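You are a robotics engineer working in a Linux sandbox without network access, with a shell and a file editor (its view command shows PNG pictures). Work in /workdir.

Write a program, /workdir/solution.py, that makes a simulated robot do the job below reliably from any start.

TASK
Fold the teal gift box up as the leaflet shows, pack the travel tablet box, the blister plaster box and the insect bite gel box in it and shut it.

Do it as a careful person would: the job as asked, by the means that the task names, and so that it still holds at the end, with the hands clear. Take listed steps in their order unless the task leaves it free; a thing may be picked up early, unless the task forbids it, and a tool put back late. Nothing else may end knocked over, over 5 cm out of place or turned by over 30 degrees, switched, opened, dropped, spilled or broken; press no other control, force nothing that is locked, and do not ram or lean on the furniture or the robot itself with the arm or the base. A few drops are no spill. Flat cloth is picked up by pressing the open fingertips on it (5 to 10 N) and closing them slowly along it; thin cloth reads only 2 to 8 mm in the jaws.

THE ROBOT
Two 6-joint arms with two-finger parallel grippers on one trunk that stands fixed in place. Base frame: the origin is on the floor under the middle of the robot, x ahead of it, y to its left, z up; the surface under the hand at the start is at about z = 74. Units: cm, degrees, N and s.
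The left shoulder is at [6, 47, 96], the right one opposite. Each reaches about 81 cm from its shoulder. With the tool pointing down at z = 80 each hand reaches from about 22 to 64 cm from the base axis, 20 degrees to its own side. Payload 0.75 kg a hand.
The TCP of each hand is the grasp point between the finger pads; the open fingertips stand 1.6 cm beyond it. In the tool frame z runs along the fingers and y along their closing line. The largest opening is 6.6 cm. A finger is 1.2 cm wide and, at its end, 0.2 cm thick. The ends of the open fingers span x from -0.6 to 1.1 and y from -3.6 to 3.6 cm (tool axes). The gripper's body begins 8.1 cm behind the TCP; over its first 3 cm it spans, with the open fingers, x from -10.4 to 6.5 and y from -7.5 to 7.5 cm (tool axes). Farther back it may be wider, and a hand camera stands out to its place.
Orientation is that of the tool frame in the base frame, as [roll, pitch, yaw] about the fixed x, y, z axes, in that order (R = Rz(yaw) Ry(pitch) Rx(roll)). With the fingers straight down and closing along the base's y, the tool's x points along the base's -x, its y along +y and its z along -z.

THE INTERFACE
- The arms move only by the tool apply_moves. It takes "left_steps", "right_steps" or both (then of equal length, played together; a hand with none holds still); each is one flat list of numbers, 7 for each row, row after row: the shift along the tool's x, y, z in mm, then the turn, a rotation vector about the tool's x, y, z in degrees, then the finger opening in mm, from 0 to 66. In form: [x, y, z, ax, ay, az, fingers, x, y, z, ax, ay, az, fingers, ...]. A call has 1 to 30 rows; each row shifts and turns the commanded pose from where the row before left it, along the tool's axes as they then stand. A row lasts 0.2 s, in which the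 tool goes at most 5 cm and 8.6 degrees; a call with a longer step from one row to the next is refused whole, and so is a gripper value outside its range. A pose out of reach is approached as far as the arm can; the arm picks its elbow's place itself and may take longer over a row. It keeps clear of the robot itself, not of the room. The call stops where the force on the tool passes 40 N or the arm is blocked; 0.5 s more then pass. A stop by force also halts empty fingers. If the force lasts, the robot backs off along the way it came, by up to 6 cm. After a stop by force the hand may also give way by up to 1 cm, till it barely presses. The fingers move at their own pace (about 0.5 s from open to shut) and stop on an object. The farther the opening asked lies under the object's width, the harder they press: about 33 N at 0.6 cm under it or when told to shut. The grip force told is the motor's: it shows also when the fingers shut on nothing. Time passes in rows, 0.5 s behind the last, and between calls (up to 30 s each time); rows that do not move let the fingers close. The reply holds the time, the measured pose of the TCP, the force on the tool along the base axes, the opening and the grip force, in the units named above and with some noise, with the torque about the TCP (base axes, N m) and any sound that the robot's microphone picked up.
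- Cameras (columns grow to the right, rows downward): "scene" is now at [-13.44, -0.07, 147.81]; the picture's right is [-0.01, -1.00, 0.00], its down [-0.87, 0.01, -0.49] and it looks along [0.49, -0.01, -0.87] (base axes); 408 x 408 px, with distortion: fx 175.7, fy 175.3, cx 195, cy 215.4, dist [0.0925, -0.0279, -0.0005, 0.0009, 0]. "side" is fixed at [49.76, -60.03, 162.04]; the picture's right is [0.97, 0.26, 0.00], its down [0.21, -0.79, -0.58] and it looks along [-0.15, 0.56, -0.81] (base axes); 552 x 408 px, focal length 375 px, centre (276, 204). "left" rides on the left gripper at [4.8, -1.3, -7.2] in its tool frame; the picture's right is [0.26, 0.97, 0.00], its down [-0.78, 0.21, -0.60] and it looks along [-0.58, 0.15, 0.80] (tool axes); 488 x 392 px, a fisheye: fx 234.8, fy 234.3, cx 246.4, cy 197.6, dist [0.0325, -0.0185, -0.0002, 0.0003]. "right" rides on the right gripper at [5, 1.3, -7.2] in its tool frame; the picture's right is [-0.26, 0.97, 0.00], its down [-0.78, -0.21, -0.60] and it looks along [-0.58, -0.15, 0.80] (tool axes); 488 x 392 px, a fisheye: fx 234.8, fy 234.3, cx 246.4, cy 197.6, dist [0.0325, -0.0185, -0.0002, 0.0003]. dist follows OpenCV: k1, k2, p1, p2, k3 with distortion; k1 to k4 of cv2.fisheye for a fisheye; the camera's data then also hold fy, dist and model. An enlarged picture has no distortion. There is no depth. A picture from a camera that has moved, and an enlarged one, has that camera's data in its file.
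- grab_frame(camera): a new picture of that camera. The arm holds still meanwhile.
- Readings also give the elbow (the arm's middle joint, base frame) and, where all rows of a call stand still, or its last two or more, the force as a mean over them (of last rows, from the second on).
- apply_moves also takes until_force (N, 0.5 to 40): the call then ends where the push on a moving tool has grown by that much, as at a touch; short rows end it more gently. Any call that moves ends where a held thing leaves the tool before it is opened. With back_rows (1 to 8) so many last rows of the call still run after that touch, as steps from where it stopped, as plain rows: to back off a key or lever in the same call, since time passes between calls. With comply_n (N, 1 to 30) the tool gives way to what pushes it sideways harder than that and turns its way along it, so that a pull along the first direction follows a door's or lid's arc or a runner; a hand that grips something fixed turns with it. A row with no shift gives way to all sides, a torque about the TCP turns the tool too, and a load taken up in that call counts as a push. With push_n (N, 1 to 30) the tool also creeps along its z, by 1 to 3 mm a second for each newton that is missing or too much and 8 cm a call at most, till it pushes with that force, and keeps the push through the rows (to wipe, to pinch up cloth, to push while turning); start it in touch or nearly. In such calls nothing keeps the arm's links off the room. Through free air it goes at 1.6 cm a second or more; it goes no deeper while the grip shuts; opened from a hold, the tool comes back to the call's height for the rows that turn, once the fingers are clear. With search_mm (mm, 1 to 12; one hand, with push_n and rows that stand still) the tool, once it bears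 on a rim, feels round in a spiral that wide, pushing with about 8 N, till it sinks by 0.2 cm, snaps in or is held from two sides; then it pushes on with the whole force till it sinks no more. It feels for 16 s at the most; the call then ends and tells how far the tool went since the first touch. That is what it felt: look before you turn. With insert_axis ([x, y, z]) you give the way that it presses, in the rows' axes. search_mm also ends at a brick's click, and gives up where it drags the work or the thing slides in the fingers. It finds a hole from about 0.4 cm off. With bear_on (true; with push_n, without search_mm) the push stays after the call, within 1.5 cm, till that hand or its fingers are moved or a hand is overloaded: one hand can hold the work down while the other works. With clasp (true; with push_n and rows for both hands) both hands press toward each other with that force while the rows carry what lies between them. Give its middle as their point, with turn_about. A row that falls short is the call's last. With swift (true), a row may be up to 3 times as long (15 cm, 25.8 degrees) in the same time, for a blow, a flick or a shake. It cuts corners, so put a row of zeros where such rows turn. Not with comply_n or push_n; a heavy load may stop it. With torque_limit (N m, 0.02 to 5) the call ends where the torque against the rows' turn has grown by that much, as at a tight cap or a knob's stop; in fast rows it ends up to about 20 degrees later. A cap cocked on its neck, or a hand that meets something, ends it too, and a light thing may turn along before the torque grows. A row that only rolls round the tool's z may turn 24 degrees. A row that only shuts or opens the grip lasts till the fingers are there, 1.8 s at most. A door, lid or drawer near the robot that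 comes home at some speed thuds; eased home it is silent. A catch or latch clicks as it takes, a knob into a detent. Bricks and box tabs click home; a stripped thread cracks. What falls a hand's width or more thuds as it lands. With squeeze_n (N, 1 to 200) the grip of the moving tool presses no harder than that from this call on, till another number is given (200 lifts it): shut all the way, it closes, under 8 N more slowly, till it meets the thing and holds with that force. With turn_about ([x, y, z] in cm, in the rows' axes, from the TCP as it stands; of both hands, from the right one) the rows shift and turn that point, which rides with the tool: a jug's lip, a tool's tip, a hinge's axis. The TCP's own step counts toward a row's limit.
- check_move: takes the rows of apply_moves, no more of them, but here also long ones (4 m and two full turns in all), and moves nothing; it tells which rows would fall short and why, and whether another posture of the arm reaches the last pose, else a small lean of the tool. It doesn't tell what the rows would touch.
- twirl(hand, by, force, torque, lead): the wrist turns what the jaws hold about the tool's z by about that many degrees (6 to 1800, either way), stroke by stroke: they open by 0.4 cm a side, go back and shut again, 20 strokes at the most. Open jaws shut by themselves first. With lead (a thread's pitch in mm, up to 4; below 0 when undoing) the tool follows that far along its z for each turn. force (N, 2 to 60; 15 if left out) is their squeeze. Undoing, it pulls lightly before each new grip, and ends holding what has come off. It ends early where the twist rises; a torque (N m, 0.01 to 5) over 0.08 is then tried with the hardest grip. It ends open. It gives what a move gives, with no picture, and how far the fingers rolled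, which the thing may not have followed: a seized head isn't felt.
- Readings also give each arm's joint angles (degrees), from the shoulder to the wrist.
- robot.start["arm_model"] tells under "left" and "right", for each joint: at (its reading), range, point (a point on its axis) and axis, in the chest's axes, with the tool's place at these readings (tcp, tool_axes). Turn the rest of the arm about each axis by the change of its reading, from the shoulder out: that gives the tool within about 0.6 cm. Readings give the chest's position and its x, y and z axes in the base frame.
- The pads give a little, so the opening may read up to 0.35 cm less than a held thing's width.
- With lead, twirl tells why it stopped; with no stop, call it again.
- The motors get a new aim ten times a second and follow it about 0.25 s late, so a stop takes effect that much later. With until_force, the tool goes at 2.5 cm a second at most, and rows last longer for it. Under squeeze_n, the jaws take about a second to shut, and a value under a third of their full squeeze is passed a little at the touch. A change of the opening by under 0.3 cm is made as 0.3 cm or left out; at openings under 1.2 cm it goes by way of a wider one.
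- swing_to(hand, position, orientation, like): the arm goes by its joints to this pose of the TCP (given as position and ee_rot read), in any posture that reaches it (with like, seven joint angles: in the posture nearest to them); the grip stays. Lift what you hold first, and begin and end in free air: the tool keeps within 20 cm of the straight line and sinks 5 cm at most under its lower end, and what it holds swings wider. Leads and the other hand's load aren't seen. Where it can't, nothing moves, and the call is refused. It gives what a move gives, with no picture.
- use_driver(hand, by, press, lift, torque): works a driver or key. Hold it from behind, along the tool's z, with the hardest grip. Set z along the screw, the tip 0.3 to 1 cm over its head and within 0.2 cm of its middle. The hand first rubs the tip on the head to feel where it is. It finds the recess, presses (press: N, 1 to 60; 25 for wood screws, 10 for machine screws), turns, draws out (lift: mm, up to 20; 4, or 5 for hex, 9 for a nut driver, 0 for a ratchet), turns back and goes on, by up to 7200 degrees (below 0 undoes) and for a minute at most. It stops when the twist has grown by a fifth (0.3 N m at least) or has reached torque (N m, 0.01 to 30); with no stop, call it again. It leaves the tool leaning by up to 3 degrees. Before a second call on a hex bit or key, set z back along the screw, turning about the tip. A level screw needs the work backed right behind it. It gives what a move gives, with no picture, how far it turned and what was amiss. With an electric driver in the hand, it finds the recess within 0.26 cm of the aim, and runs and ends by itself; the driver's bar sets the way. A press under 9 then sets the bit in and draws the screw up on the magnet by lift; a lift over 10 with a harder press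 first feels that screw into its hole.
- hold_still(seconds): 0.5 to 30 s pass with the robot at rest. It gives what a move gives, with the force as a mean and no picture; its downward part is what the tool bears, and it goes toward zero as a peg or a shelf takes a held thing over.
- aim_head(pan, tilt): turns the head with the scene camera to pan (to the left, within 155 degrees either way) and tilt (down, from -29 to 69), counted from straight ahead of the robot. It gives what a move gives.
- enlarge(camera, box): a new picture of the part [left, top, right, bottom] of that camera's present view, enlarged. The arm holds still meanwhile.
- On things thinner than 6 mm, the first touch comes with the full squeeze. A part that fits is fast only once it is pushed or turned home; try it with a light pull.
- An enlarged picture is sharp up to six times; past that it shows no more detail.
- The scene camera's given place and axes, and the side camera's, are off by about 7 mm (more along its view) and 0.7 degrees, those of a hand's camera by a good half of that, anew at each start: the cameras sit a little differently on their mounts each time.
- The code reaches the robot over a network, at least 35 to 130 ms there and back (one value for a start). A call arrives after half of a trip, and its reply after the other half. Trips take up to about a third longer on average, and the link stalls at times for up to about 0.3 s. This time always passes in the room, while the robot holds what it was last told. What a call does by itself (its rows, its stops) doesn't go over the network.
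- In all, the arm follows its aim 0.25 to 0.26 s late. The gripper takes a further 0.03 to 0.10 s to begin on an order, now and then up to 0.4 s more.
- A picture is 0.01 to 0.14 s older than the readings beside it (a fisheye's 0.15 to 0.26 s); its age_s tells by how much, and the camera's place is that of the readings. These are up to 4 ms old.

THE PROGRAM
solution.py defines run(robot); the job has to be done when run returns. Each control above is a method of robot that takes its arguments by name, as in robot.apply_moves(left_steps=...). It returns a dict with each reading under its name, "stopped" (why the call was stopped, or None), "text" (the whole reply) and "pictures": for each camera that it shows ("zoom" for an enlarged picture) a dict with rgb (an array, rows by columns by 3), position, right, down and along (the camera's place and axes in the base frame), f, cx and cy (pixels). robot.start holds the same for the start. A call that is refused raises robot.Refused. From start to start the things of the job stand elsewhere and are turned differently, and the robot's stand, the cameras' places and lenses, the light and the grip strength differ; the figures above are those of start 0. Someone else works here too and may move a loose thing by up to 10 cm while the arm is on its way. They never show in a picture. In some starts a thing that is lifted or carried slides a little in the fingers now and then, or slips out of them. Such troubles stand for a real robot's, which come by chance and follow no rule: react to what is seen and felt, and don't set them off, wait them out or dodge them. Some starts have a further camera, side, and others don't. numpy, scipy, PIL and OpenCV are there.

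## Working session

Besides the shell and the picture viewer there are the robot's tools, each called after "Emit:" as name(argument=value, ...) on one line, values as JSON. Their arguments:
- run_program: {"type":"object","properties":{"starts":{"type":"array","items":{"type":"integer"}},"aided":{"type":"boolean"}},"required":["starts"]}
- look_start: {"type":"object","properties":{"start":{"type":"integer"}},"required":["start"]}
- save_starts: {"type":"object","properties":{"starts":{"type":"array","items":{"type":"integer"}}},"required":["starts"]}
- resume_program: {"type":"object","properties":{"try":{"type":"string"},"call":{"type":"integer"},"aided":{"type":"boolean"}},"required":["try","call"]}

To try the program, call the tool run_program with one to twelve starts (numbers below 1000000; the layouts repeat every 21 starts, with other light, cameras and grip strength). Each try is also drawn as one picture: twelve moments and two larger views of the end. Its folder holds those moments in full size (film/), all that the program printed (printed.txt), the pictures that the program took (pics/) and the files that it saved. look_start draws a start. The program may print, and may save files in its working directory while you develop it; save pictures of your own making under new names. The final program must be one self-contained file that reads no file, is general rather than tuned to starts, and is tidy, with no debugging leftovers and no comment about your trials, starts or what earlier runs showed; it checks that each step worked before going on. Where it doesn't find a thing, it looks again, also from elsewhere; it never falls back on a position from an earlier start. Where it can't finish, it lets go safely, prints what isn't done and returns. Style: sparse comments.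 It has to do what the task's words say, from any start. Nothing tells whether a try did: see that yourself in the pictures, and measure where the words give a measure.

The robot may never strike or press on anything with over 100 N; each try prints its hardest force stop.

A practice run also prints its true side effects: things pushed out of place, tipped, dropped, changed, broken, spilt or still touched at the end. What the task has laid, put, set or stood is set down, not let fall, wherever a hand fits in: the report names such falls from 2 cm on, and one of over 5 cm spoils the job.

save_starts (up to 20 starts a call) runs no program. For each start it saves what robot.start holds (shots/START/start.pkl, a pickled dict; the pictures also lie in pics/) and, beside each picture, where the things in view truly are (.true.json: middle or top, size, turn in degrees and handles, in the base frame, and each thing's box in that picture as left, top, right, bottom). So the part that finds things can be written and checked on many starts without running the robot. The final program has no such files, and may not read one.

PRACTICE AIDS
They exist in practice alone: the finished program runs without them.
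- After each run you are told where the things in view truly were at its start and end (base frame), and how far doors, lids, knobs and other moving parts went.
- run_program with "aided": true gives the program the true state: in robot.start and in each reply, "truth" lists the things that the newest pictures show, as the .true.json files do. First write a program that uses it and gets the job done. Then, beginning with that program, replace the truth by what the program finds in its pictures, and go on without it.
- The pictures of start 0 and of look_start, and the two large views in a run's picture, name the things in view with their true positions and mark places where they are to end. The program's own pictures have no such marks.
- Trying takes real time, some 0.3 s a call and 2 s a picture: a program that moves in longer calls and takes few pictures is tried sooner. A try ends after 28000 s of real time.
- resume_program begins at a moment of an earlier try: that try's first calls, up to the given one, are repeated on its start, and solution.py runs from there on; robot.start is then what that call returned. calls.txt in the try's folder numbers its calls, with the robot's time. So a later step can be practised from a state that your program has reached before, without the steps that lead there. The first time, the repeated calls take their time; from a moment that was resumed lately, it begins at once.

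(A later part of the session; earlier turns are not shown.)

```bash
cd /workdir; head -50 runs/004_start0/printed.txt; ls runs/004_start0/pics | grep png; python3 - <<'E'
import cv2, numpy as np, glob
fs=[f for f in sorted(glob.glob('runs/004_start0/pics/*.png')) if '000_' not in f]
ims=[cv2.resize(cv2.imread(f),(488,392)) for f in fs]
cv2.imwrite('v/a.png',np.vstack([np.hstack(ims[r*3:r*3+3]) for r in range(3)]))
E
```

```text
/workdir/runs/004_start0 solution.py
s 0.0 [35.39, 22.29, 102.96] [179.4, -0.6, 179.9] [1.0, 0.3, 0.0] 6.6 None 16
move 1.4 [39.32, 22.23, 91.69] [179.8, 0.0, 179.9] [3.0, -2.3, 6.2] 6.6 None 16
['stopped', 'text', 't', 'left_position', 'left_ee_rot', 'left_contact_force', 'left_torque', 'left_width', 'left_gripper_force', 'left_joint angles', 'left_elbow', 'right_position', 'right_ee_rot', 'right_contact_force', 'right_torque', 'right_width', 'right_gripper_force', 'right_joint angles', 'right_elbow', "left joints allow a turn about the tool's z of", 'chest position', 'chest axes', 'head pan, tilt', 'truth', 'pictures']
zero 2.2 [39.33, 22.22, 91.63] [179.8, 0.0, 179.9] [2.4, -2.6, 6.1] 6.6 None 16
zero 3.0 [39.33, 22.22, 91.63] [179.8, 0.0, 179.9] [2.5, -2.7, 4.9] 6.6 None 16
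zero 3.8 [39.33, 22.22, 91.63] [179.8, 0.0, 179.9] [2.3, -2.3, 5.3] 6.6 None 16
x+1 4.6 [39.33, 22.22, 91.63] [179.8, 0.0, 179.9] [3.0, -2.2, 5.2] 6.6 None 16
x+1 5.3 [39.25, 22.31, 91.46] [179.7, -0.1, 179.9] [4.0, -3.2, 5.7] 6.6 None 16
x+1 6.1 [39.14, 22.39, 91.3] [179.6, -0.3, 179.9] [5.1, -3.3, 4.8] 6.6 None 16
x+1 6.9 [39.02, 22.43, 91.2] [179.5, -0.4, 179.9] [6.0, -4.1, 4.3] 6.6 None 16
x+1 7.7 [39.02, 22.43, 91.19] [179.5, -0.4, 179.9] [5.9, -2.8, 4.8] 6.6 None 16
x+1 8.5 [38.92, 22.38, 91.12] [179.4, -0.5, 179.9] [6.5, -3.8, 3.8] 6.6 None 16
x+1 9.3 [38.76, 22.37, 91.01] [179.3, -0.7, 179.9] [7.3, -4.8, 2.5] 6.6 None 16
x+1 10.1 [38.65, 22.43, 90.84] [179.2, -0.8, 179.9] [9.2, -6.2, 2.3] 6.6 None 16
x+1 10.9 [38.58, 22.37, 90.83] [179.2, -0.8, 179.9] [8.5, -5.3, 3.1] 6.6 None 16
x+1 11.7 [38.44, 22.46, 90.69] [179.0, -1.0, 179.9] [10.1, -6.8, 1.8] 6.6 None 16
z-1 12.4 [38.42, 22.43, 90.68] [179.0, -1.0, 179.9] [9.4, -5.8, -0.2] 6.6 None 16
z-1 13.2 [38.4, 22.44, 90.68] [179.0, -1.0, 179.9] [4.4, -3.0, -2.1] 6.6 None 16
z-1 14.0 [38.38, 22.47, 90.68] [178.9, -1.2, 179.9] [4.0, -2.5, -3.3] 6.6 None 16
z-1 14.8 [38.33, 22.5, 90.68] [178.8, -1.3, 179.9] [3.1, -1.2, -4.0] 6.6 None 16
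z-1 15.6 [38.25, 22.57, 90.67] [178.7, -1.5, 179.9] [2.7, -1.1, -4.1] 6.6 None 16
z-1 16.4 [38.21, 22.6, 90.67] [178.6, -1.5, 179.9] [3.4, -2.7, -5.7] 6.6 None 16
z-1 17.2 [38.18, 22.63, 90.68] [178.5, -1.7, 179.9] [1.1, -0.5, -6.8] 6.6 None 16
z-1 17.9 [38.13, 22.62, 90.69] [178.4, -1.8, 179.9] [0.6, 1.4, -7.7] 6.6 None 16
z-1 18.7 [38.08, 22.65, 90.71] [178.3, -1.9, 179.9] [-1.5, 0.5, -8.0] 6.6 None 16
z-1 19.5 [38.08, 22.66, 90.71] [178.3, -1.9, 179.9] [-1.3, 1.5, -7.9] 6.6 None 16
g 20.7 [38.03, 22.66, 90.86] [178.4, -1.9, -179.9] [0.0, 0.5, -5.8] 2.0 None 16
g 21.9 [38.08, 22.62, 90.95] [178.4, -1.9, -179.9] [-1.3, 1.7, -7.0] 0.0 None 16
touch 30.1 [38.54, 22.3, 75.51] [179.9, 0.1, -179.9] [0.1, -0.2, 2.6] 0.0 stopped in row 19 (left hand): the force on the tool changed by as much as was asked; the commanded pose now lies on the row's line, as far along as the tool got 16
t: 30.1
left_position: [38.54, 22.3, 75.51]
left_ee_rot: [179.9, 0.1, -179.9]
left_contact_force: [0.1, -0.2, 2.6]
left_torque: [-0.14, -0.03, 0.02]
left_width: 0.0
left_gripper_force: 25.4
left_joint angles: [37.3, 32.5, 0.0, 106.4, -0.2, 41.1, 37.5]
left_elbow: [22.8, 34.22, 118.08]
right_position: [34.32, -8.74, 101.66]
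right_ee_rot: [-179.1, -0.5, 180.0]
right_contact_force: [4.4, 5.7, 3.1]
right_torque: [-0.2, 0.2, 0.03]
right_width: 6.6
right_gripper_force: 0.1
right_joint angles: [53.5, 24.7, 0.0, 63.7, -0.1, 92.6, 53.5]
right_elbow: [16.7, -32.6, 120.79]
left joints allow a turn about the tool's z of: [210.0, -130.0]
chest position: [-0.02, -0.02, 95.99]
chest axes: [[1.0, 0.0, 0.0001], [0.0, 1.0, 0.0001], [-0.0001, -0.0001, 1.0]]
000_left.png
000_right.png
000_scene.png
000_side.png
028_left.png
029_zoom.png
031_left.png
032_zoom.png
035_left.png
036_zoom.png
051_left.png
052_side.png
053_zoom.png
```

View /workdir/v/a.png

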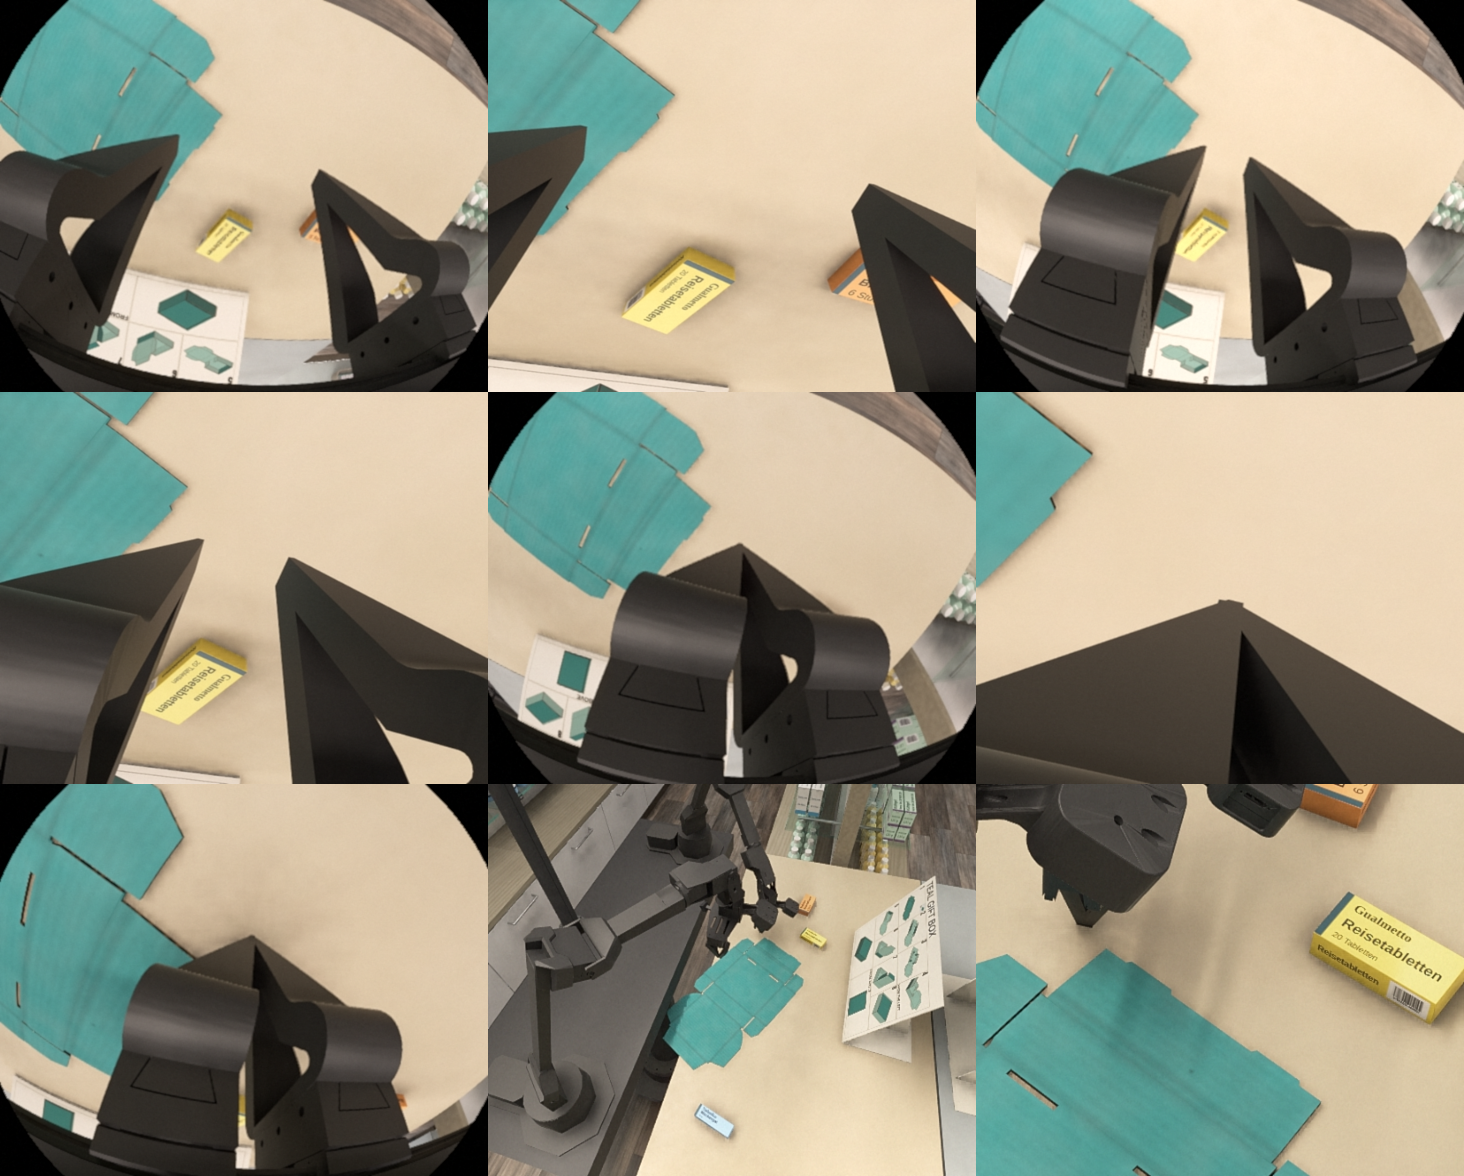

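```bash
mkdir -p /workdir/dev; cd /workdir; cat > dev/exp1.py <<'E'
import numpy as np, pickle
from scipy.spatial.transform import Rotation as Rot
DOWN=np.diag([-1.,1,-1])
def rows_to(p,R,p1,R1,g,lin=30.,ang=7.):
    w=Rot.from_matrix(R.T@R1).as_rotvec(degrees=True)
    n=int(max(1,np.ceil(np.linalg.norm(p1-p)*10/lin),np.ceil(np.linalg.norm(w)/ang)))
    out=[];dR=Rot.from_rotvec(w/n,degrees=True).as_matrix()
    for i in range(n):
        out+=[*(R.T@(p1-p)*10/n),*(w/n),g]; R=R@dR
    return [float(x) for x in out]
def run(robot):
    rng=np.random.default_rng(1)
    log=[]
    box=[t for t in robot.start['truth'] if t['name']=='teal gift box'][0]
    c=np.array(box['centre'])
    park={'left':np.array([35.,35,100]),'right':np.array([35.,-35,100])}
    for h in park:
        r=robot.swing_to(hand=h,position=list(park[h]),orientation=[180,0,180])
        print(h,r[h+'_position'],r[h+'_ee_rot'],r[h+'_contact_force'],r['t'],r['stopped'])
    for h,s in (('left',1),('right',-1)):
        p,R=park[h],DOWN
        for i in range(36):
            if i%3==0:
                p1=c+[rng.uniform(-8,12),rng.uniform(-12,12),rng.uniform(6,16)]
                R1=(Rot.from_rotvec([-s*rng.uniform(-10,45),rng.uniform(-30,15),0],degrees=True)*Rot.from_euler('z',rng.uniform(-70,70),degrees=True)).as_matrix()@DOWN
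            else:
                p1=p+rng.normal(0,1.5,3); p1[2]=max(p1[2],80); R1=Rot.from_rotvec(rng.normal(0,3,3),degrees=True).as_matrix()@R
            rows=rows_to(p,R,p1,R1,40)+[0,0,0,0,0,0,40]
            ck=robot.check_move(**{h+'_steps':rows})['text']
            if 'short' in ck and 'would fall short' in ck:
                print('skip',ck); continue
            if i==0: print(ck)
            r=robot.apply_moves(**{h+'_steps':rows}); p,R=p1,R1
            if r['stopped']: print(r['stopped'])
            pic=robot.grab_frame(camera=h)['pictures'][h] if i%3!=2 else None
            log.append(dict(h=h,p=p,R=R,r=dict(r),pic=pic))
        robot.apply_moves(**{h+'_steps':rows_to(p,R,park[h],DOWN,40)})
    pickle.dump(dict(log=log,start=robot.start),open('log.pkl','wb'))
E
cp dev/exp1.py solution.py
```

```text
(no output)
```

Emit:
run_program(starts=[2,9], aided=true)

```text
start 2: the program ran to its end; ended at 95 s after 171 calls; force stops 0; side effects: none; picture: runs/005_start2/film.png
truly, at the start (base frame, cm): teal gift box middle [46.1, -2.9, 74.1], turned -172.0 degrees; travel tablet box middle [46.4, 24.7, 74.9], turned -97.0 degrees; teal gift box inside top [46.1, -3.1, 74.3], turned -172.0 degrees; blister plaster box middle [56.5, 35.1, 74.8], turned 12.0 degrees; insect bite gel box middle [62.9, -39.7, 75.0], turned 103.0 degrees; teal gift box inner wall middle [43.9, 12.4, 74.1], turned to 0.0 degrees (shut 90.0, open 0.0); teal gift box wall top middle [44.3, 9.8, 74.1], turned to -0.0 degrees (shut 90.0, open 0.0); teal gift box front wall middle [44.7, 7.1, 74.1], turned to -0.0 degrees (shut 90.0, open 0.0); teal gift box right front ear middle [33.7, 5.7, 74.1], turned to -0.0 degrees (shut 90.0, open 0.0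); teal gift box left front ear middle [55.6, 8.8, 74.1], turned to -0.0 degrees (shut 90.0, open 0.0); teal gift box right back ear middle [36.5, -14.4, 74.1], turned to 0.0 degrees (shut 90.0, open 0.0); teal gift box right side middle [35.1, -4.4, 74.1], turned to 0.0 degrees (shut 90.0, open 0.0); teal gift box right lid wing middle [38.9, -24.0, 74.1], turned to 0.0 degrees (shut 90.0, open 0.0); teal gift box back wall middle [47.4, -12.9, 74.1], turned to -0.0 degrees (shut 90.0, open 0.0); teal gift box left side middle [57.0, -1.4, 74.1], turned to 0.0 degrees (shut 90.0, open 0.0); teal gift box lid middle [48.8, -22.4, 74.1], turned to 0.0 degrees (shut 90.0, open 0.0)
truly, at the end (base frame, cm): teal gift box middle [46.1, -2.9, 74.1], turned -172.0 degrees; travel tablet box middle [46.4, 24.7, 74.9], turned -97.0 degrees; teal gift box inside top [46.1, -3.1, 74.3], turned -172.0 degrees; blister plaster box middle [56.5, 35.1, 74.8], turned 12.0 degrees; insect bite gel box middle [62.9, -39.7, 75.0], turned 103.0 degrees; teal gift box right lid wing middle [38.9, -24.0, 74.1], turned to 0.0 degrees (shut 90.0, open 0.0); teal gift box lid flap middle [50.0, -31.4, 74.1], turned to 0.0 degrees (shut 90.0, open 0.0); teal gift box lid middle [48.8, -22.4, 74.1], turned to 0.0 degrees (shut 90.0, open 0.0); teal gift box right back ear middle [36.5, -14.4, 74.1], turned to 0.0 degrees (shut 90.0, open 0.0); teal gift box inner wall middle [43.9, 12.4, 74.1], turned to 0.0 degrees (shut 90.0, open 0.0); teal gift box back wall middle [47.4, -12.9, 74.1], turned to -0.0 degrees (shut 90.0, open 0.0); teal gift box wall top middle [44.3, 9.8, 74.1], turned to -0.0 degrees (shut 90.0, open 0.0); teal gift box left lid wing middle [58.7, -21.3, 74.1], turned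 to 0.0 degrees (shut 90.0, open 0.0); teal gift box right front ear middle [33.7, 5.7, 74.1], turned to -0.0 degrees (shut 90.0, open 0.0); teal gift box front wall middle [44.7, 7.1, 74.1], turned to -0.0 degrees (shut 90.0, open 0.0); teal gift box right side middle [35.1, -4.4, 74.1], turned to 0.0 degrees (shut 90.0, open 0.0)
truly, parts that move: teal gift box inner wall turns from 90 (shut) to 0 (open) degrees: 0 at the start, 0 to 0 on the way, 0 at the end; teal gift box wall top turns from 90 (shut) to 0 (open) degrees: -0 at the start, -0 to -0 on the way, -0 at the end; teal gift box front wall turns from 90 (shut) to 0 (open) degrees: -0 at the start, -0 to -0 on the way, -0 at the end; teal gift box right front ear turns from 90 (shut) to 0 (open) degrees: -0 at the start, -0 to -0 on the way, -0 at the end; teal gift box left front ear turns from 90 (shut) to 0 (open) degrees: -0 at the start, -0 to -0 on the way, -0 at the end; teal gift box right back ear turns from 90 (shut) to 0 (open) degrees: 0 at the start, 0 to 0 on the way, 0 at the end; teal gift box right side turns from 90 (shut) to 0 (open) degrees: 0 at the start, 0 to 0 on the way, 0 at the end; teal gift box right lid wing turns from 90 (shut) to 0 (open) degrees: 0 at the start, 0 to 0 on the way, 0 at the end
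t by 1.1 cm and 5.0 degrees; no clear posture reaches the last pose from here; it does with the tool turned by [-29.0, -5.0, 7.0] degrees about the base axes)
skip left hand would fall short: row 4, 6, 8, 10 (row 4: joint 2 at its end (1 is at the shoulder); short by 0.3 cm and 4.0 degrees; another posture of the arm reaches the last pose)
skip left hand would fall short: row 2, 3, 4 (row 2: joint 2 at its end (1 is at the shoulder); short by 1.8 cm and 4.0 degrees; no clear posture reaches the last pose from here)
skip left hand would fall short: row 2 (row 2: joint 2 at its end (1 is at the shoulder); short by 1.6 cm and 4.0 degrees; no clear posture reaches the last pose from here; it does with the tool turned by [-22.0, -17.0, 11.0] degrees about the base axes)
skip left hand would fall short: row 4, 5 (row 4: joint 2 at its end (1 is at the shoulder); short by 1.6 cm and 4.0 degrees; no clear posture reaches the last pose from here; it does with the tool turned by [-12.0, -27.0, 3.0] degrees about the base axes)
skip left hand would fall short: row 4, 5 (row 4: joint 2 at its end (1 is at the shoulder); short by 2.7 cm and 7.0 degrees; no clear posture reaches the last pose from here; it does with the tool turned by [-27.0, -12.0, -8.0] degrees about the base axes)
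skip left hand would fall short: row 2, 3, 4 (row 2: joint 2 at its end (1 is at the shoulder); short by 2.2 cm and 5.0 degrees; no clear posture reaches the last pose from here)
skip left hand would fall short: row 5, 6, 7 (row 5: joint 2 at its end (1 is at the shoulder); short by 2.5 cm and 3.0 degrees; no clear posture reaches the last pose from here)
every row is in reach
skip right hand would fall short: row 3, 4, 5, 6, 7, 8 (row 3: joint 2 at its end (1 is at the shoulder); short by 1.1 cm and 0.0 degrees; no clear posture reaches the last pose from here)
skip right hand would fall short: row 5, 6 (row 5: joint 2 at its end (1 is at the shoulder); short by 0.8 cm and 3.0 degrees; no clear posture reaches the last pose from here; it does with the tool turned by [27.0, -14.0, 1.0] degrees about the base axes)
skip right hand would fall short: row 4, 5, 6 (row 4: joint 2 at its end (1 is at the shoulder); short by 0.9 cm and 2.0 degrees; no clear posture reaches the last pose from here)
skip right hand would fall short: row 6, 7, 8, 9, 10, 11, 12, 13, 14 (row 6: joint 2 at its end (1 is at the shoulder); short by 0.3 cm and 2.0 degrees; no clear posture reaches the last pose from here)

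start 9: the program ran to its end; ended at 100 s after 173 calls; force stops 0; side effects: none; picture: runs/005_start9/film.png
truly, at the start (base frame, cm): teal gift box middle [44.6, -1.8, 74.1], turned 170.0 degrees; travel tablet box middle [43.4, 26.3, 74.9], turned 157.0 degrees; teal gift box inside top [44.6, -2.0, 74.3], turned 170.0 degrees; blister plaster box middle [58.4, 19.7, 74.8], turned 138.0 degrees; insect bite gel box middle [65.8, -37.4, 75.0], turned -162.0 degrees; teal gift box right front ear middle [35.6, 10.2, 74.1], turned to -0.0 degrees (shut 90.0, open 0.0); teal gift box right back ear middle [31.9, -9.7, 74.1], turned to 0.0 degrees (shut 90.0, open 0.0); teal gift box right side middle [33.7, 0.2, 74.1], turned to 0.0 degrees (shut 90.0, open 0.0); teal gift box right lid wing middle [31.2, -19.6, 74.1], turned to 0.0 degrees (shut 90.0, open 0.0); teal gift box wall top middle [46.9, 10.8, 74.1], turned to -0.0 degrees (shut 90.0, open 0.0); teal gift box inner wall middle [47.4, 13.4, 74.1], turned to 0.0 degrees (shut 90.0, open 0.0); teal gift box front wall middle [46.4, 8.1, 74.1], turned to -0.0 degrees (shut 90.0, open 0.0); teal gift box back wall middle [42.8, -11.7, 74.1], turned to -0.0 degrees (shut 90.0, open 0.0); teal gift box lid middle [41.1, -21.1, 74.1], turned to -0.0 degrees (shut 90.0, open 0.0); teal gift box lid flap middle [39.4, -30.1, 74.1], turned to 0.0 degrees (shut 90.0, open 0.0); teal gift box left back ear middle [53.7, -13.7, 74.1], turned to 0.0 degrees (shut 90.0, open 0.0)
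truly, at the end (base frame, cm): teal gift box middle [44.2, -1.8, 74.1], turned 170.0 degrees; travel tablet box middle [43.4, 26.3, 74.9], turned 157.0 degrees; teal gift box inside top [44.2, -1.9, 74.3], turned 170.0 degrees; blister plaster box middle [58.4, 19.7, 74.8], turned 138.0 degrees; insect bite gel box middle [65.8, -37.4, 75.0], turned -162.0 degrees; teal gift box lid flap middle [39.2, -30.1, 74.2], turned to 0.0 degrees (shut 90.0, open 0.0); teal gift box lid middle [40.8, -21.1, 74.2], turned to 0.0 degrees (shut 90.0, open 0.0); teal gift box right lid wing middle [30.9, -19.6, 74.2], turned to 0.0 degrees (shut 90.0, open 0.0); teal gift box left lid wing middle [50.6, -23.2, 74.2], turned to 0.0 degrees (shut 90.0, open 0.0); teal gift box back wall middle [42.5, -11.7, 74.1], turned to 0.0 degrees (shut 90.0, open 0.0); teal gift box inner wall middle [47.0, 13.5, 74.2], turned to -0.0 degrees (shut 90.0, open 0.0); teal gift box right front ear middle [35.2, 10.2, 74.2], turned to 0.0 degrees (shut 90.0, open 0.0); teal gift box right back ear middle [31.6, -9.7, 74.2], turned to 0.0 degrees (shut 90.0, open 0.0); teal gift box wall top middle [46.5, 10.8, 74.2], turned to -0.0 degrees (shut 90.0, open 0.0); teal gift box left back ear middle [53.4, -13.6, 74.2], turned to 0.0 degrees (shut 90.0, open 0.0); teal gift box front wall middle [46.0, 8.1, 74.2], turned to 0.0 degrees (shut 90.0, open 0.0)
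truly, parts that move: teal gift box right front ear turns from 90 (shut) to 0 (open) degrees: -0 at the start, -0 to -0 on the way, 0 at the end; teal gift box right back ear turns from 90 (shut) to 0 (open) degrees: 0 at the start, 0 to 0 on the way, 0 at the end; teal gift box right side turns from 90 (shut) to 0 (open) degrees: 0 at the start, 0 to 0 on the way, 0 at the end; teal gift box right lid wing turns from 90 (shut) to 0 (open) degrees: 0 at the start, 0 to 0 on the way, 0 at the end; teal gift box wall top turns from 90 (shut) to 0 (open) degrees: -0 at the start, -0 to -0 on the way, -0 at the end; teal gift box inner wall turns from 90 (shut) to 0 (open) degrees: 0 at the start, 0 to 0 on the way, -0 at the end; teal gift box front wall turns from 90 (shut) to 0 (open) degrees: -0 at the start, -0 to -0 on the way, 0 at the end; teal gift box back wall turns from 90 (shut) to 0 (open) degrees: -0 at the start, -0 to -0 on the way, 0 at the end
oulder); short by 1.5 cm and 2.0 degrees; no clear posture reaches the last pose from here; it does with the tool turned by [-29.0, -4.0, 7.0] degrees about the base axes)
skip left hand would fall short: row 5, 6, 7, 8, 9, 10, 11, 12, 13 (row 5: joint 2 at its end (1 is at the shoulder); short by 0.4 cm and 5.0 degrees; no clear posture reaches the last pose from here; it does with the tool turned by [-26.0, -14.0, 3.0] degrees about the base axes)
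skip left hand would fall short: row 2 (row 2: joint 2 at its end (1 is at the shoulder); short by 1.0 cm and 2.0 degrees; no clear posture reaches the last pose from here; it does with the tool turned by [-7.0, -29.0, -1.0] degrees about the base axes)
skip left hand would fall short: row 9, 11, 14 (row 9: joint 2 at its end (1 is at the shoulder); short by 0.4 cm and 3.0 degrees; no clear posture reaches the last pose from here; it does with the tool turned by [-12.0, -27.0, 3.0] degrees about the base axes)
skip left hand would fall short: row 14, 16, 17, 18, 19 (row 14: joint 2 at its end (1 is at the shoulder); short by 0.4 cm and 3.0 degrees; no clear posture reaches the last pose from here; it does with the tool turned by [-13.0, -27.0, 4.0] degrees about the base axes)
skip left hand would fall short: row 3, 4, 5, 6, 7, 8, 9, 10, 11, 12, 13, 14 (row 3: joint 2 at its end (1 is at the shoulder); short by 0.4 cm and 3.0 degrees; no clear posture reaches the last pose from here)
skip left hand would fall short: row 10, 11, 12, 13, 14, 15, 16 (row 10: joint 2 at its end (1 is at the shoulder); short by 0.9 cm and 3.0 degrees; no clear posture reaches the last pose from here)
every row is in reach
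skip right hand would fall short: row 3, 4, 5, 6, 7, 8 (row 3: joint 2 at its end (1 is at the shoulder); short by 0.8 cm and 0.0 degrees; no clear posture reaches the last pose from here)
skip right hand would fall short: row 5, 6 (row 5: joint 2 at its end (1 is at the shoulder); short by 0.6 cm and 2.0 degrees; no clear posture reaches the last pose from here; it does with the tool turned by [27.0, -14.0, 1.0] degrees about the base axes)
skip right hand would fall short: row 4, 5, 6 (row 4: joint 2 at its end (1 is at the shoulder); short by 0.7 cm and 2.0 degrees; no clear posture reaches the last pose from here)
skip right hand would fall short: row 7, 8, 9, 10, 11, 12, 13, 14 (row 7: joint 2 at its end (1 is at the shoulder); short by 1.1 cm and 7.0 degrees; no clear posture reaches the last pose from here)
```

```bash
cd /workdir; head -3 runs/005_start2/printed.txt | cut -c1-200; cat > dev/kin.py <<'E'
import numpy as np
from scipy.spatial.transform import Rotation as Rot
J=[0,1,3,4,5,6]
def rot(ax,deg):
    ax=np.asarray(ax,float); ax=ax/np.linalg.norm(ax); a=np.radians(deg)
    K=np.array([[0,-ax[2],ax[1]],[ax[2],0,-ax[0]],[-ax[1],ax[0],0]])
    return np.eye(3)+np.sin(a)*K+(1-np.cos(a))*K@K
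class Kin:
    def __init__(s,m,chest=(0,0,96)):
        s.at=np.array(m['at'])[J]; s.rng=np.array(m['range'])[J]; s.pt=np.array(m['point'])[J]+chest
        s.ax=np.array(m['axis'])[J]; s.ax/=np.linalg.norm(s.ax,axis=1)[:,None]
        s.tcp=np.array(m['tcp'])+chest; u,_,v=np.linalg.svd(np.array(m['tool_axes']).T); s.R=u@v
    def fk(s,q,jac=False):
        R=np.eye(3);t=np.zeros(3);A=[];P=[]
        for i in range(6):
            A.append(R@s.ax[i]);P.append(R@s.pt[i]+t)
            Q=rot(s.ax[i],q[i]-s.at[i]); t=R@(s.pt[i]-Q@s.pt[i])+t; R=R@Q
        p=R@s.tcp+t
        if jac:
            A=np.array(A);P=np.array(P)
            return p,R@s.R,np.vstack([np.cross(A,p-P).T*np.pi/180,A.T]),P
        return p,R@s.R
    def ik(s,p,R,q):
        q=np.array(q,float)
        for _ in range(60):
            p0,R0,Jm,_=s.fk(q,True)
            e=np.r_[p-p0,Rot.from_matrix(R@R0.T).as_rotvec(degrees=True)]
            if np.abs(e).max()<1e-3: return q
            d=np.linalg.solve(Jm.T@Jm+1e-4*np.eye(6),Jm.T@e); q+=d*min(1,20/np.abs(d).max())
        return None
E
python3 - <<'E'
import sys; sys.path.insert(0,'dev')
from kin import *
import pickle
np.set_printoptions(precision=2,suppress=True,linewidth=200)
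for run in ['005_start2','005_start9']:
  d=pickle.load(open(f'runs/{run}/log.pkl','rb'))
  for h in ['left','right']:
    K=Kin(d['start']['arm_model'][h])
    if run=='005_start2':
        p,R,Jm,P=K.fk(np.zeros(6),True); print(h,p,'\n',R,'\n',P,'\n',Jm[3:].T)
    prev=None;X=[]
    for e in d['log']:
        if e['h']!=h: continue
        q=np.array(e['r'][h+'_joint angles'])[J]
        p,R=K.fk(q); pr=np.array(e['r'][h+'_position']); Rr=Rot.from_euler('xyz',e['r'][h+'_ee_rot'],degrees=True).as_matrix()
        qc=K.ik(e['p'],e['R'],q); qr=K.ik(pr,Rr,q)
        if prev is not None and len(X)<14 and run=='005_start2' and h=='left': print('fkerr',p-pr,'q-qc',qr-qc,'dq',qc-prev,'perr',pr-e['p'])
        if prev is not None: X.append(np.r_[qr-qc,qc-prev,p-pr])
        prev=qc
    X=np.array(X)
    print(run,h,'fk rms',X[:,12:].std(0))
    for j in range(6):
        a=X[X[:,6+j]>2,j];b=X[X[:,6+j]<-2,j]
        print('  j',j,'+',a.mean().round(2),a.std().round(2),'-',b.mean().round(2),b.std().round(2))
E
```

```text
left [35.12, 34.84, 99.21] [179.4, -1.3, 180.0] [11.6, -6.2, 3.4] 1.3 None
right [35.07, -34.84, 99.19] [-179.3, -1.4, 179.9] [11.6, 6.1, 3.1] 2.8 None
every row is in reach
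left [ 11.94  46.99 175.96] 
 [[ 1.  0. -0.]
 [-0.  1. -0.]
 [ 0.  0.  1.]] 
 [[  6.    47.    91.19]
 [  6.    47.    96.  ]
 [ 11.96  47.   126.  ]
 [ 11.95  47.   145.99]
 [ 11.95  46.99 155.99]
 [ 11.95  47.   166.47]] 
 [[ 0.  0. -1.]
 [-0.  1.  0.]
 [-0.  1. -0.]
 [ 0. -0. -1.]
 [-0.  1.  0.]
 [ 0. -0. -1.]]
fkerr [0.01 0.03 0.04] q-qc [-0.08  2.47  0.02 -0.01 -0.12 -0.34] dq [ 0.32 -2.68  3.48  0.03 -1.87  0.88] perr [-0.45  0.46 -2.41]
fkerr [ 0.   -0.01 -0.03] q-qc [-0.26  2.42  0.05  0.4   0.13 -0.51] dq [ 1.32 -0.07  0.98 -2.24 -1.14  1.67] perr [-0.42  0.54 -2.32]
fkerr [-0.    0.   -0.01] q-qc [-0.21  2.49  0.09  0.11  0.18 -0.18] dq [ 6.06 -1.33  4.03 11.34 -4.35 -5.92] perr [-0.46  0.61 -2.39]
fkerr [0.03 0.03 0.  ] q-qc [-0.2   0.15  1.36  1.06 -0.45 -1.18] dq [  0.42   5.46 -13.4  -41.     3.34  42.46] perr [-0.38  0.61 -0.85]
fkerr [ 0.   -0.01  0.02] q-qc [-0.26  0.38  0.98  0.46 -0.17 -0.52] dq [ 1.02  1.76 -3.35 -2.75  1.64  2.52] perr [-0.27  0.6  -0.93]
fkerr [-0.01 -0.02  0.02] q-qc [ 0.24  0.73  0.6  -0.41 -0.4   0.48] dq [ -3.31  -0.33   0.3    9.15   3.94 -10.37] perr [-0.46  0.25 -1.11]
fkerr [0.04 0.03 0.01] q-qc [-0.38  2.6  -0.3   0.35 -0.12 -0.31] dq [  2.69 -17.18  14.05  -1.44   3.14 -16.62] perr [ 0.15  0.31 -2.17]
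fkerr [-0.04 -0.   -0.03] q-qc [ 0.17  0.95 -0.16 -0.31  0.11  0.34] dq [ -1.86   1.66   2.29  13.08  -0.14 -14.57] perr [-0.2  -0.02 -0.81]
fkerr [ 0.01 -0.01  0.01] q-qc [ 0.06  0.14  0.71 -0.32 -0.18  0.06] dq [-2.33  3.37 -0.73  1.46  3.46 -2.48] perr [-0.35  0.31 -0.56]
fkerr [-0.    0.02  0.  ] q-qc [ 0.18  0.14  1.6  -0.06 -0.7  -0.52] dq [  2.08  34.75 -63.49 -30.35  37.67 119.16] perr [-0.46  0.23 -1.03]
fkerr [-0.01 -0.01  0.01] q-qc [-0.23  2.02  0.53  0.18 -0.01  0.08] dq [ 1.49 -1.74  0.49 -3.27 -1.15 -2.25] perr [-0.41  0.64 -2.47]
fkerr [-0.03 -0.   -0.04] q-qc [ 0.12  0.56  0.87 -0.28 -0.3  -0.22] dq [-1.78  2.53 -3.06  0.73  1.6   0.22] perr [-0.36  0.26 -1.14]
fkerr [ 0.05  0.07 -0.02] q-qc [-0.16  3.63 -1.14 -0.22  0.77 -0.08] dq [ 0.88 -2.93  6.47 -1.88 -5.59  1.63] perr [-0.51  0.71 -3.34]
fkerr [ 0.01  0.03 -0.03] q-qc [-0.06  2.74  0.81  0.08 -0.64 -0.12] dq [-0.12 -3.71  3.29 -1.88  0.9  -4.27] perr [-0.62  0.66 -3.35]
005_start2 left fk rms [0.03 0.03 0.03]
  j 0 + -0.15 0.2 - 0.14 0.07
  j 1 + 0.24 0.22 - 2.95 0.39
  j 2 + -0.1 0.57 - 1.23 0.47
  j 3 + -0.3 0.21 - 0.25 0.38
  j 4 + -0.35 0.24 - 0.22 0.29
  j 5 + -0.43 0.41 - 0.17 0.25
right [ 11.96 -47.   175.97] 
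 [[ 1. -0. -0.]
 [ 0.  1.  0.]
 [ 0. -0.  1.]] 
 [[  6.   -47.    91.2 ]
 [  6.   -47.    96.  ]
 [ 11.96 -47.   126.01]
 [ 11.97 -47.   146.  ]
 [ 11.97 -47.   156.  ]
 [ 11.97 -46.99 166.47]] 
 [[ 0.  0.  1.]
 [ 0.  1.  0.]
 [ 0.  1.  0.]
 [ 0.  0.  1.]
 [ 0.  1. -0.]
 [ 0.  0.  1.]]
005_start2 right fk rms [0.03 0.03 0.03]
  j 0 + -0.14 0.04 - 0.12 0.06
  j 1 + 0.37 0.25 - 2.59 0.33
  j 2 + 0.12 0.43 - 0.86 0.48
  j 3 + -0.51 0.23 - -0.09 0.42
  j 4 + -0.09 0.45 - 0.24 0.3
  j 5 + 0.08 0.39 - 0.29 0.26
005_start9 left fk rms [0.03 0.02 0.03]
  j 0 + -0.04 0.1 - 0.09 0.03
  j 1 + -0.01 0.53 - 2.97 0.3
  j 2 + -0.3 0.23 - 1.4 1.23
  j 3 + -0.47 0.57 - 0.2 0.27
  j 4 + -0.52 0.73 - 0.33 0.36
  j 5 + -0.31 0.38 - 0.28 0.63
005_start9 right fk rms [0.03 0.03 0.03]
  j 0 + -0.09 0.07 - 0.19 0.05
  j 1 + 0.21 0.11 - 2.52 0.25
  j 2 + 0.12 0.24 - 1.06 0.26
  j 3 + -0.35 0.25 - -0.07 0.46
  j 4 + -0.28 0.27 - 0.25 0.2
  j 5 + 0.02 0.4 - 0.22 0.21
```

```bash
cd /workdir; cat > dev/fit0.py <<'E'
import numpy as np, cv2
from scipy.spatial.transform import Rotation as Rot
from scipy.ndimage import map_coordinates
HALF=[(0,-17.65),(4.55,-17.65),(4.7,-17.9),(6.5,-17.9),(6.65,-17.65),(8.15,-17.65),(8.35,-13.15),None,(8.9,-13.15),(12.1,-13.15),(13.2,-11.2),(13.2,-7.3),(13.45,-7.3),(13.45,7.3),(13.3,7.3),(13.3,10.7),(12.2,12.7),(8.9,12.7),None,(8.9,13.2),(9.9,13.9),(11.0,15.1),(12.3,17.4),(12.3,24.4),(8.4,25.9),None,(7.9,26.9),(6.7,30.7),(0,30.7)]
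def outline(step=0.5):
    P=[];N=[];I=[]
    for k,(a,b) in enumerate(zip(HALF,HALF[1:])):
        if a is None or b is None: continue
        a=np.array(a,float);b=np.array(b,float);L=np.linalg.norm(b-a)
        if L<0.9: continue
        n=int(L/step); d=(b-a)/L
        for t in np.linspace(0.3,L-0.3,n):
            for s in (1,-1):
                p=a+d*t; P.append([s*p[0],p[1],0]); N.append([s*d[1],-d[0],0]); I.append(k)
    return np.array(P),np.array(N),np.array(I)
def proj(pic,Pc):
    x,y,z=Pc.T
    if pic.get('model')=='fisheye':
        r=np.hypot(x,y)+1e-9; th=np.arctan2(r,z); k=pic['dist']; t2=th*th
        s=th*(1+t2*(k[0]+t2*(k[1]+t2*(k[2]+t2*k[3]))))/r; u,v=x*s,y*s
    else:
        u,v=x/z,y/z
        if 'dist' in pic:
            k=pic['dist'];r2=u*u+v*v;s=1+r2*(k[0]+r2*(k[1]+r2*k[4]))
            u,v=u*s+2*k[2]*u*v+k[3]*(r2+2*u*u),v*s+k[2]*(r2+2*v*v)+2*k[3]*u*v
    return np.stack([pic['cx']+pic['f']*u,pic['cy']+pic.get('fy',pic['f'])*v],1)
def campose(pic):
    R=np.array([pic['right'],pic['down'],pic['along']]).T; u,_,v=np.linalg.svd(R)
    return np.array(pic['position'],float),u@v
def fit(pic,c,yaw,off=-0.5):
    im=pic['rgb'].astype('f4'); S=im.sum(2)+1
    teal=cv2.GaussianBlur((im[...,1]-im[...,0])/255,(0,0),0.7); mask=((im[...,1]-im[...,0])/S>0.08)&(S>120)
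    tab=(im[...,0]>=im[...,1]-5)&(S>300)
    P,N,I=outline(); Rb=Rot.from_euler('z',yaw,degrees=True).as_matrix(); P=P@Rb.T+c; N=N@Rb.T
    t0,R0=campose(pic); t,R=t0.copy(),R0.copy(); H,W=S.shape
    for rng in [30,30,20,12,8,5,3,3,3]:
        uv=proj(pic,(P-t)@R); n=proj(pic,(P+N*0.05-t)@R)-uv; tg=proj(pic,(P+np.cross([0,0,1],N)*0.05-t)@R)-uv
        tg/=np.linalg.norm(tg,axis=1)[:,None]; n-=tg*(n*tg).sum(1)[:,None]; n/=np.linalg.norm(n,axis=1)[:,None]
        s=np.arange(-rng-3,rng+3.01,0.5); pts=uv[:,None]+n[:,None]*s[None,:,None]+off
        g=lambda a:map_coordinates(a.astype('f4'),[pts[...,1],pts[...,0]],order=1,cval=0)
        T=g(teal);M=g(mask);B=g(tab)
        gr=(T[:,5:-7]-T[:,7:-5]); sc=gr*(M[:,:-12]>0.9)*(B[:,12:]>0.9)
        k=sc.argmax(1); ii=np.arange(len(k)); ok=(sc[ii,k]>0.02)&(k>0)&(k<sc.shape[1]-1)&(((P-t)@R)[:,2]>0.1*np.linalg.norm(P-t,axis=1))
        k=np.clip(k,1,sc.shape[1]-2); a,b,cc=gr[ii,k-1],gr[ii,k],gr[ii,k+1]; ok&=(b>=a)&(b>=cc)
        d=s[6:-6][k]+0.25*(a-cc)/np.minimum(a-2*b+cc,-1e-6)
        if ok.sum()<20: return None
        tgt=(uv+n*d[:,None])[ok]; nn=n[ok]
        for it in range(4):
            f=lambda x:((proj(pic,(P[ok]-t-x[:3])@(Rot.from_rotvec(x[3:],degrees=True).as_matrix()@R))-tgt)*nn).sum(1)
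            r=f(np.zeros(6)); Jm=np.array([(f(e*0.01)-r)/0.01 for e in np.eye(6)]).T
            sg=max(rng/5,0.5); w=1/(1+(r/sg)**2)/sg**2
            e=np.r_[t-t0,Rot.from_matrix(R@R0.T).as_rotvec(degrees=True)]; Pr=np.diag([1,1,1,.1,.1,.1])
            A=Jm.T@(Jm*w[:,None])+Pr; x=-np.linalg.solve(A,Jm.T@(w*r)+Pr@e)
            t=t+x[:3]; R=Rot.from_rotvec(x[3:],degrees=True).as_matrix()@R
    scale=np.linalg.norm(proj(pic,(P+N*0.05-t)@R)-uv,axis=1)[ok]/0.05
    return dict(t=t,R=R,n=ok.sum(),rms=np.median(abs(r)),sd=np.sqrt(np.diag(np.linalg.inv(A))),I=I[ok],res=-r/scale,uv=uv,ok=ok,scale=scale)
E
python3 - <<'E'
import sys; sys.path.insert(0,'dev')
from fit0 import *
from kin import *
import pickle, collections
np.set_printoptions(precision=2,suppress=True,linewidth=200)
d=pickle.load(open(f'runs/005_start2/log.pkl','rb'))
T={t['name']:t for t in d['start']['truth']}
c=np.array([46.07,-2.92,74.15]); 
v=np.array([50.0,-31.4])-[43.9,12.4]; yaw=np.degrees(np.arctan2(v[1],v[0]))-90
res=collections.defaultdict(list); ims=[]
for e in d['log']:
    if e['pic'] is None: continue
    h=e['h'];f=fit(e['pic'],c,yaw)
    if f is None: print('none'); continue
    t0,R0=campose(e['pic']); dR=f['R']@R0.T
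    pr=np.array(e['r'][h+'_position']); Rr=Rot.from_euler('xyz',e['r'][h+'_ee_rot'],degrees=True).as_matrix()
    tip=pr+Rr[:,2]*1.6; tt=f['t']+dR@(tip-t0)
    print(h[0],f['n'],'%.2f'%f['rms'],'q',np.array(e['r'][h+'_joint angles'])[J].round(),'dcam',f['t']-t0,'dtip',tt-tip,'rot',Rot.from_matrix(dR).as_rotvec(degrees=True),'tool',Rr.T@Rot.from_matrix(dR).as_rotvec(degrees=True))
    for i,r,s in zip(f['I'],f['res'],f['scale']):
        if s>10: res[i].append(r)
    im=e['pic']['rgb'][...,::-1].copy()
    for p,o in zip(f['uv'],f['ok']):
        if np.abs(p).max()<1000: cv2.circle(im,(int(p[0]),int(p[1])),1,(0,0,255) if o else (255,0,0),-1)
    ims.append(im)
for i in sorted(res): print(HALF[i],HALF[i+1],len(res[i]),np.median(res[i]).round(3),np.std(res[i]).round(3))
cv2.imwrite('v/a.png',np.vstack([np.hstack(ims[r*12:r*12+12:4]) for r in range(2)]))
E
```

```text
l 111 0.12 q [ 34.  38.  95.  73.  25. -39.] dcam [ 1.16 -0.26 -0.09] dtip [ 1.17 -0.32 -0.03] rot [ 0.11 -0.54 -0.51] tool [ 0.05 -0.08  0.75]
l 103 0.13 q [ 35.  38.  98.  72.  23. -38.] dcam [ 1.16 -0.34 -0.08] dtip [ 1.18 -0.38 -0.01] rot [ 0.2  -0.63 -0.46] tool [-0.05 -0.18  0.78]
l 123 0.17 q [ 42.  37. 103.  81.  18. -42.] dcam [ 1.01 -0.28 -0.03] dtip [ 1.03 -0.33  0.02] rot [ 0.52 -0.81 -0.81] tool [-0.27 -0.05  1.23]
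l 85 0.16 q [44. 42. 87. 38. 22.  3.] dcam [ 0.84 -0.41 -0.04] dtip [ 0.9  -0.51  0.08] rot [ 0.02 -0.97 -0.77] tool [ 0.15 -0.43  1.15]
l 160 0.22 q [ 43.  26. 100.  46.  30. -24.] dcam [ 0.6  -0.69 -0.08] dtip [ 0.65 -0.76  0.07] rot [-0.03 -1.39 -0.71] tool [-0.2  -0.69  1.39]
l 160 0.21 q [ 42.  26. 102.  58.  30. -38.] dcam [ 0.62 -0.72 -0.  ] dtip [ 0.65 -0.77  0.1 ] rot [ 0.21 -1.32 -0.72] tool [-0.35 -0.39  1.43]
l 99 0.30 q [41. 64. 40. 30. 70. 78.] dcam [ 0.76  0.29 -0.72] dtip [ 0.83  0.07 -0.71] rot [-1.21 -0.39 -0.5 ] tool [0.8  0.71 0.85]
l 93 0.27 q [42. 64. 39. 26. 70. 76.] dcam [ 0.89  0.23 -0.71] dtip [ 0.92  0.   -0.71] rot [-1.18 -0.17 -0.47] tool [0.74 0.78 0.69]
l 51 0.20 q [42. 65. 41. 25. 66. 78.] dcam [ 0.89  0.28 -0.63] dtip [ 0.9   0.06 -0.64] rot [-1.13 -0.02 -0.7 ] tool [0.51 0.93 0.8 ]
l 61 0.20 q [42. 59. 50. 20. 61. 76.] dcam [ 0.95  0.18 -0.61] dtip [ 0.95  0.01 -0.62] rot [-0.81  0.04 -0.6 ] tool [0.41 0.7  0.6 ]
l 58 0.23 q [42. 57. 56. 23. 57. 70.] dcam [ 1.05  0.18 -0.59] dtip [ 1.05  0.01 -0.6 ] rot [-0.89  0.03 -0.55] tool [0.51 0.72 0.56]
l 64 0.18 q [44. 61. 44. 18. 60. 80.] dcam [ 0.67  1.03 -0.96] dtip [ 0.89  0.67 -0.92] rot [-1.61 -1.15 -1.66] tool [1.48 0.78 1.96]
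l 59 0.21 q [46. 60. 51. 20. 58. 80.] dcam [ 0.99  0.17 -0.61] dtip [ 1.01  0.02 -0.61] rot [-0.76 -0.07 -0.5 ] tool [0.45 0.59 0.54]
l 65 0.18 q [46. 51. 71. 33. 44. 72.] dcam [ 0.9   0.3  -0.69] dtip [ 0.98  0.1  -0.67] rot [-1.07 -0.46 -0.39] tool [0.85 0.62 0.64]
l 113 0.27 q [37. 44. 75. 41. 50. 28.] dcam [ 1.   -0.27 -0.57] dtip [ 1.06 -0.39 -0.5 ] rot [-0.59 -0.54 -0.37] tool [ 0.58 -0.06  0.66]
l 153 0.29 q [36. 46. 68. 46. 59. 26.] dcam [ 0.6  -0.38 -0.64] dtip [ 0.8  -0.5  -0.52] rot [-0.6  -1.52 -0.52] tool [ 0.58 -0.68  1.46]
r 120 0.21 q [41. 44. 55. -6. 78. 92.] dcam [0.07 0.07 0.64] dtip [-0.35  0.36  0.33] rot [ 2.21  2.41 -0.81] tool [0.49 3.19 0.97]
r 122 0.30 q [41. 46. 51. -8. 80. 96.] dcam [-0.04  0.01  0.57] dtip [-0.42  0.31  0.25] rot [ 2.32  2.23 -0.69] tool [0.51 3.14 0.8 ]
r 116 0.28 q [ 41.  42.  67. -10.  66.  94.] dcam [ 0.06 -0.06  0.51] dtip [-0.37  0.17  0.19] rot [ 2.25  2.13 -1.49] tool [0.43 2.93 1.73]
r 96 0.18 q [42. 37. 86. -8. 49. 52.] dcam [-0.24 -0.13  0.33] dtip [-0.48 -0.06  0.13] rot [ 2.27  1.32 -2.24] tool [-1.68  1.43  2.65]
r 86 0.22 q [43. 40. 81. -9. 54. 58.] dcam [-0.24 -0.09  0.37] dtip [-0.54  0.03  0.12] rot [ 2.35  1.53 -2.05] tool [-1.7   1.94  2.32]
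r 70 0.17 q [31. 59. 52. 43. 53. 62.] dcam [ 0.41 -0.33  0.85] dtip [ 0.35 -0.02  0.91] rot [ 2.13  0.64 -1.41] tool [-1.59  1.44  1.53]
r 65 0.22 q [31. 55. 62. 45. 48. 54.] dcam [ 0.83 -0.08  1.06] dtip [0.6  0.14 1.05] rot [ 1.89  1.85 -2.25] tool [-1.14  1.34  2.99]
r 166 0.28 q [34. 26. 93. 32. 62. 40.] dcam [ 0.13 -0.03  0.76] dtip [0.02 0.41 0.8 ] rot [ 2.91  0.88 -2.12] tool [-3.08  1.34  1.55]
r 151 0.21 q [36. 26. 92. 32. 62. 40.] dcam [ 0.14 -0.05  0.76] dtip [0.02 0.37 0.79] rot [ 2.78  1.   -1.94] tool [-2.91  1.32  1.5 ]
r 106 0.20 q [ 51.  52.  47.  -7.  72. -10.] dcam [ 0.29 -0.93  0.27] dtip [-0.13 -0.58  0.21] rot [ 2.87  3.35 -0.53] tool [-4.19 -0.84  1.22]
r 105 0.25 q [ 54.  60.  34. -10.  79.  -8.] dcam [ 0.3  -0.96  0.24] dtip [-0.16 -0.6   0.14] rot [ 2.73  3.39 -0.2 ] tool [-4.21 -0.77  0.8 ]
r 110 0.25 q [37. 33. 96. 28. 50. 51.] dcam [0.34 0.13 0.69] dtip [0.14 0.46 0.65] rot [ 2.37  1.13 -2.32] tool [-2.1   1.74  2.2 ]
r 111 0.22 q [39. 31. 96. 28. 50. 59.] dcam [0.37 0.   0.7 ] dtip [0.11 0.37 0.64] rot [ 2.47  1.35 -2.44] tool [-1.93  2.1   2.39]
r 85 0.12 q [ 44.  42.  81.  27.  24. -36.] dcam [ 0.7  -0.98  0.13] dtip [ 0.7  -0.92  0.24] rot [ 2.67  2.37 -1.36] tool [-2.   -1.11  3.06]
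r 78 0.17 q [ 43.  42.  85.  33.  18. -38.] dcam [ 0.66 -0.69  0.16] dtip [ 0.7  -0.65  0.31] rot [ 2.78  1.72 -1.36] tool [-1.63 -1.33  2.85]
r 100 0.15 q [ 45.  45.  71.  14.  33. -16.] dcam [ 0.75 -1.05  0.11] dtip [ 0.64 -0.84  0.26] rot [ 3.49  2.3  -0.78] tool [-2.99 -1.38  2.68]
r 77 0.18 q [ 42.  48.  72.  22.  24. -26.] dcam [ 0.46 -0.55  0.12] dtip [ 0.54 -0.56  0.23] rot [ 2.73  1.81 -1.81] tool [-1.39 -1.14  3.28]
r 81 0.14 q [ 40.  46.  86.  72.  14. -79.] dcam [ 0.56 -0.37  0.17] dtip [ 0.75 -0.47  0.38] rot [ 2.77  1.14 -1.94] tool [-0.49 -1.7   3.1 ]
r 122 0.17 q [32. 43. 64.  7. 57. -0.] dcam [ 0.26 -0.33  0.29] dtip [ 0.09 -0.08  0.25] rot [ 2.99  1.93 -1.23] tool [-3.08  0.01  2.16]
r 115 0.17 q [31. 46. 59.  8. 59. -3.] dcam [ 0.14 -0.33  0.29] dtip [-0.03 -0.1   0.26] rot [ 2.88  1.91 -1.18] tool [-2.98 -0.03  2.11]
(0, -17.65) (4.55, -17.65) 55 -0.0 0.064
(4.7, -17.9) (6.5, -17.9) 23 0.019 0.022
(6.65, -17.65) (8.15, -17.65) 14 -0.025 0.017
(8.15, -17.65) (8.35, -13.15) 117 -0.006 0.026
(8.9, -13.15) (12.1, -13.15) 80 0.009 0.017
(12.1, -13.15) (13.2, -11.2) 6 0.075 0.02
(13.2, -11.2) (13.2, -7.3) 36 0.022 0.022
(13.45, -7.3) (13.45, 7.3) 148 -0.007 0.021
(13.3, 7.3) (13.3, 10.7) 28 -0.009 0.014
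(13.3, 10.7) (12.2, 12.7) 24 0.054 0.043
(12.2, 12.7) (8.9, 12.7) 61 0.0 0.025
(8.9, 13.2) (9.9, 13.9) 25 0.081 0.058
(9.9, 13.9) (11.0, 15.1) 40 0.069 0.042
(11.0, 15.1) (12.3, 17.4) 66 -0.0 0.042
(12.3, 17.4) (12.3, 24.4) 56 -0.01 0.012
(12.3, 24.4) (8.4, 25.9) 5 0.02 0.011
(7.9, 26.9) (6.7, 30.7) 14 -0.104 0.02
```

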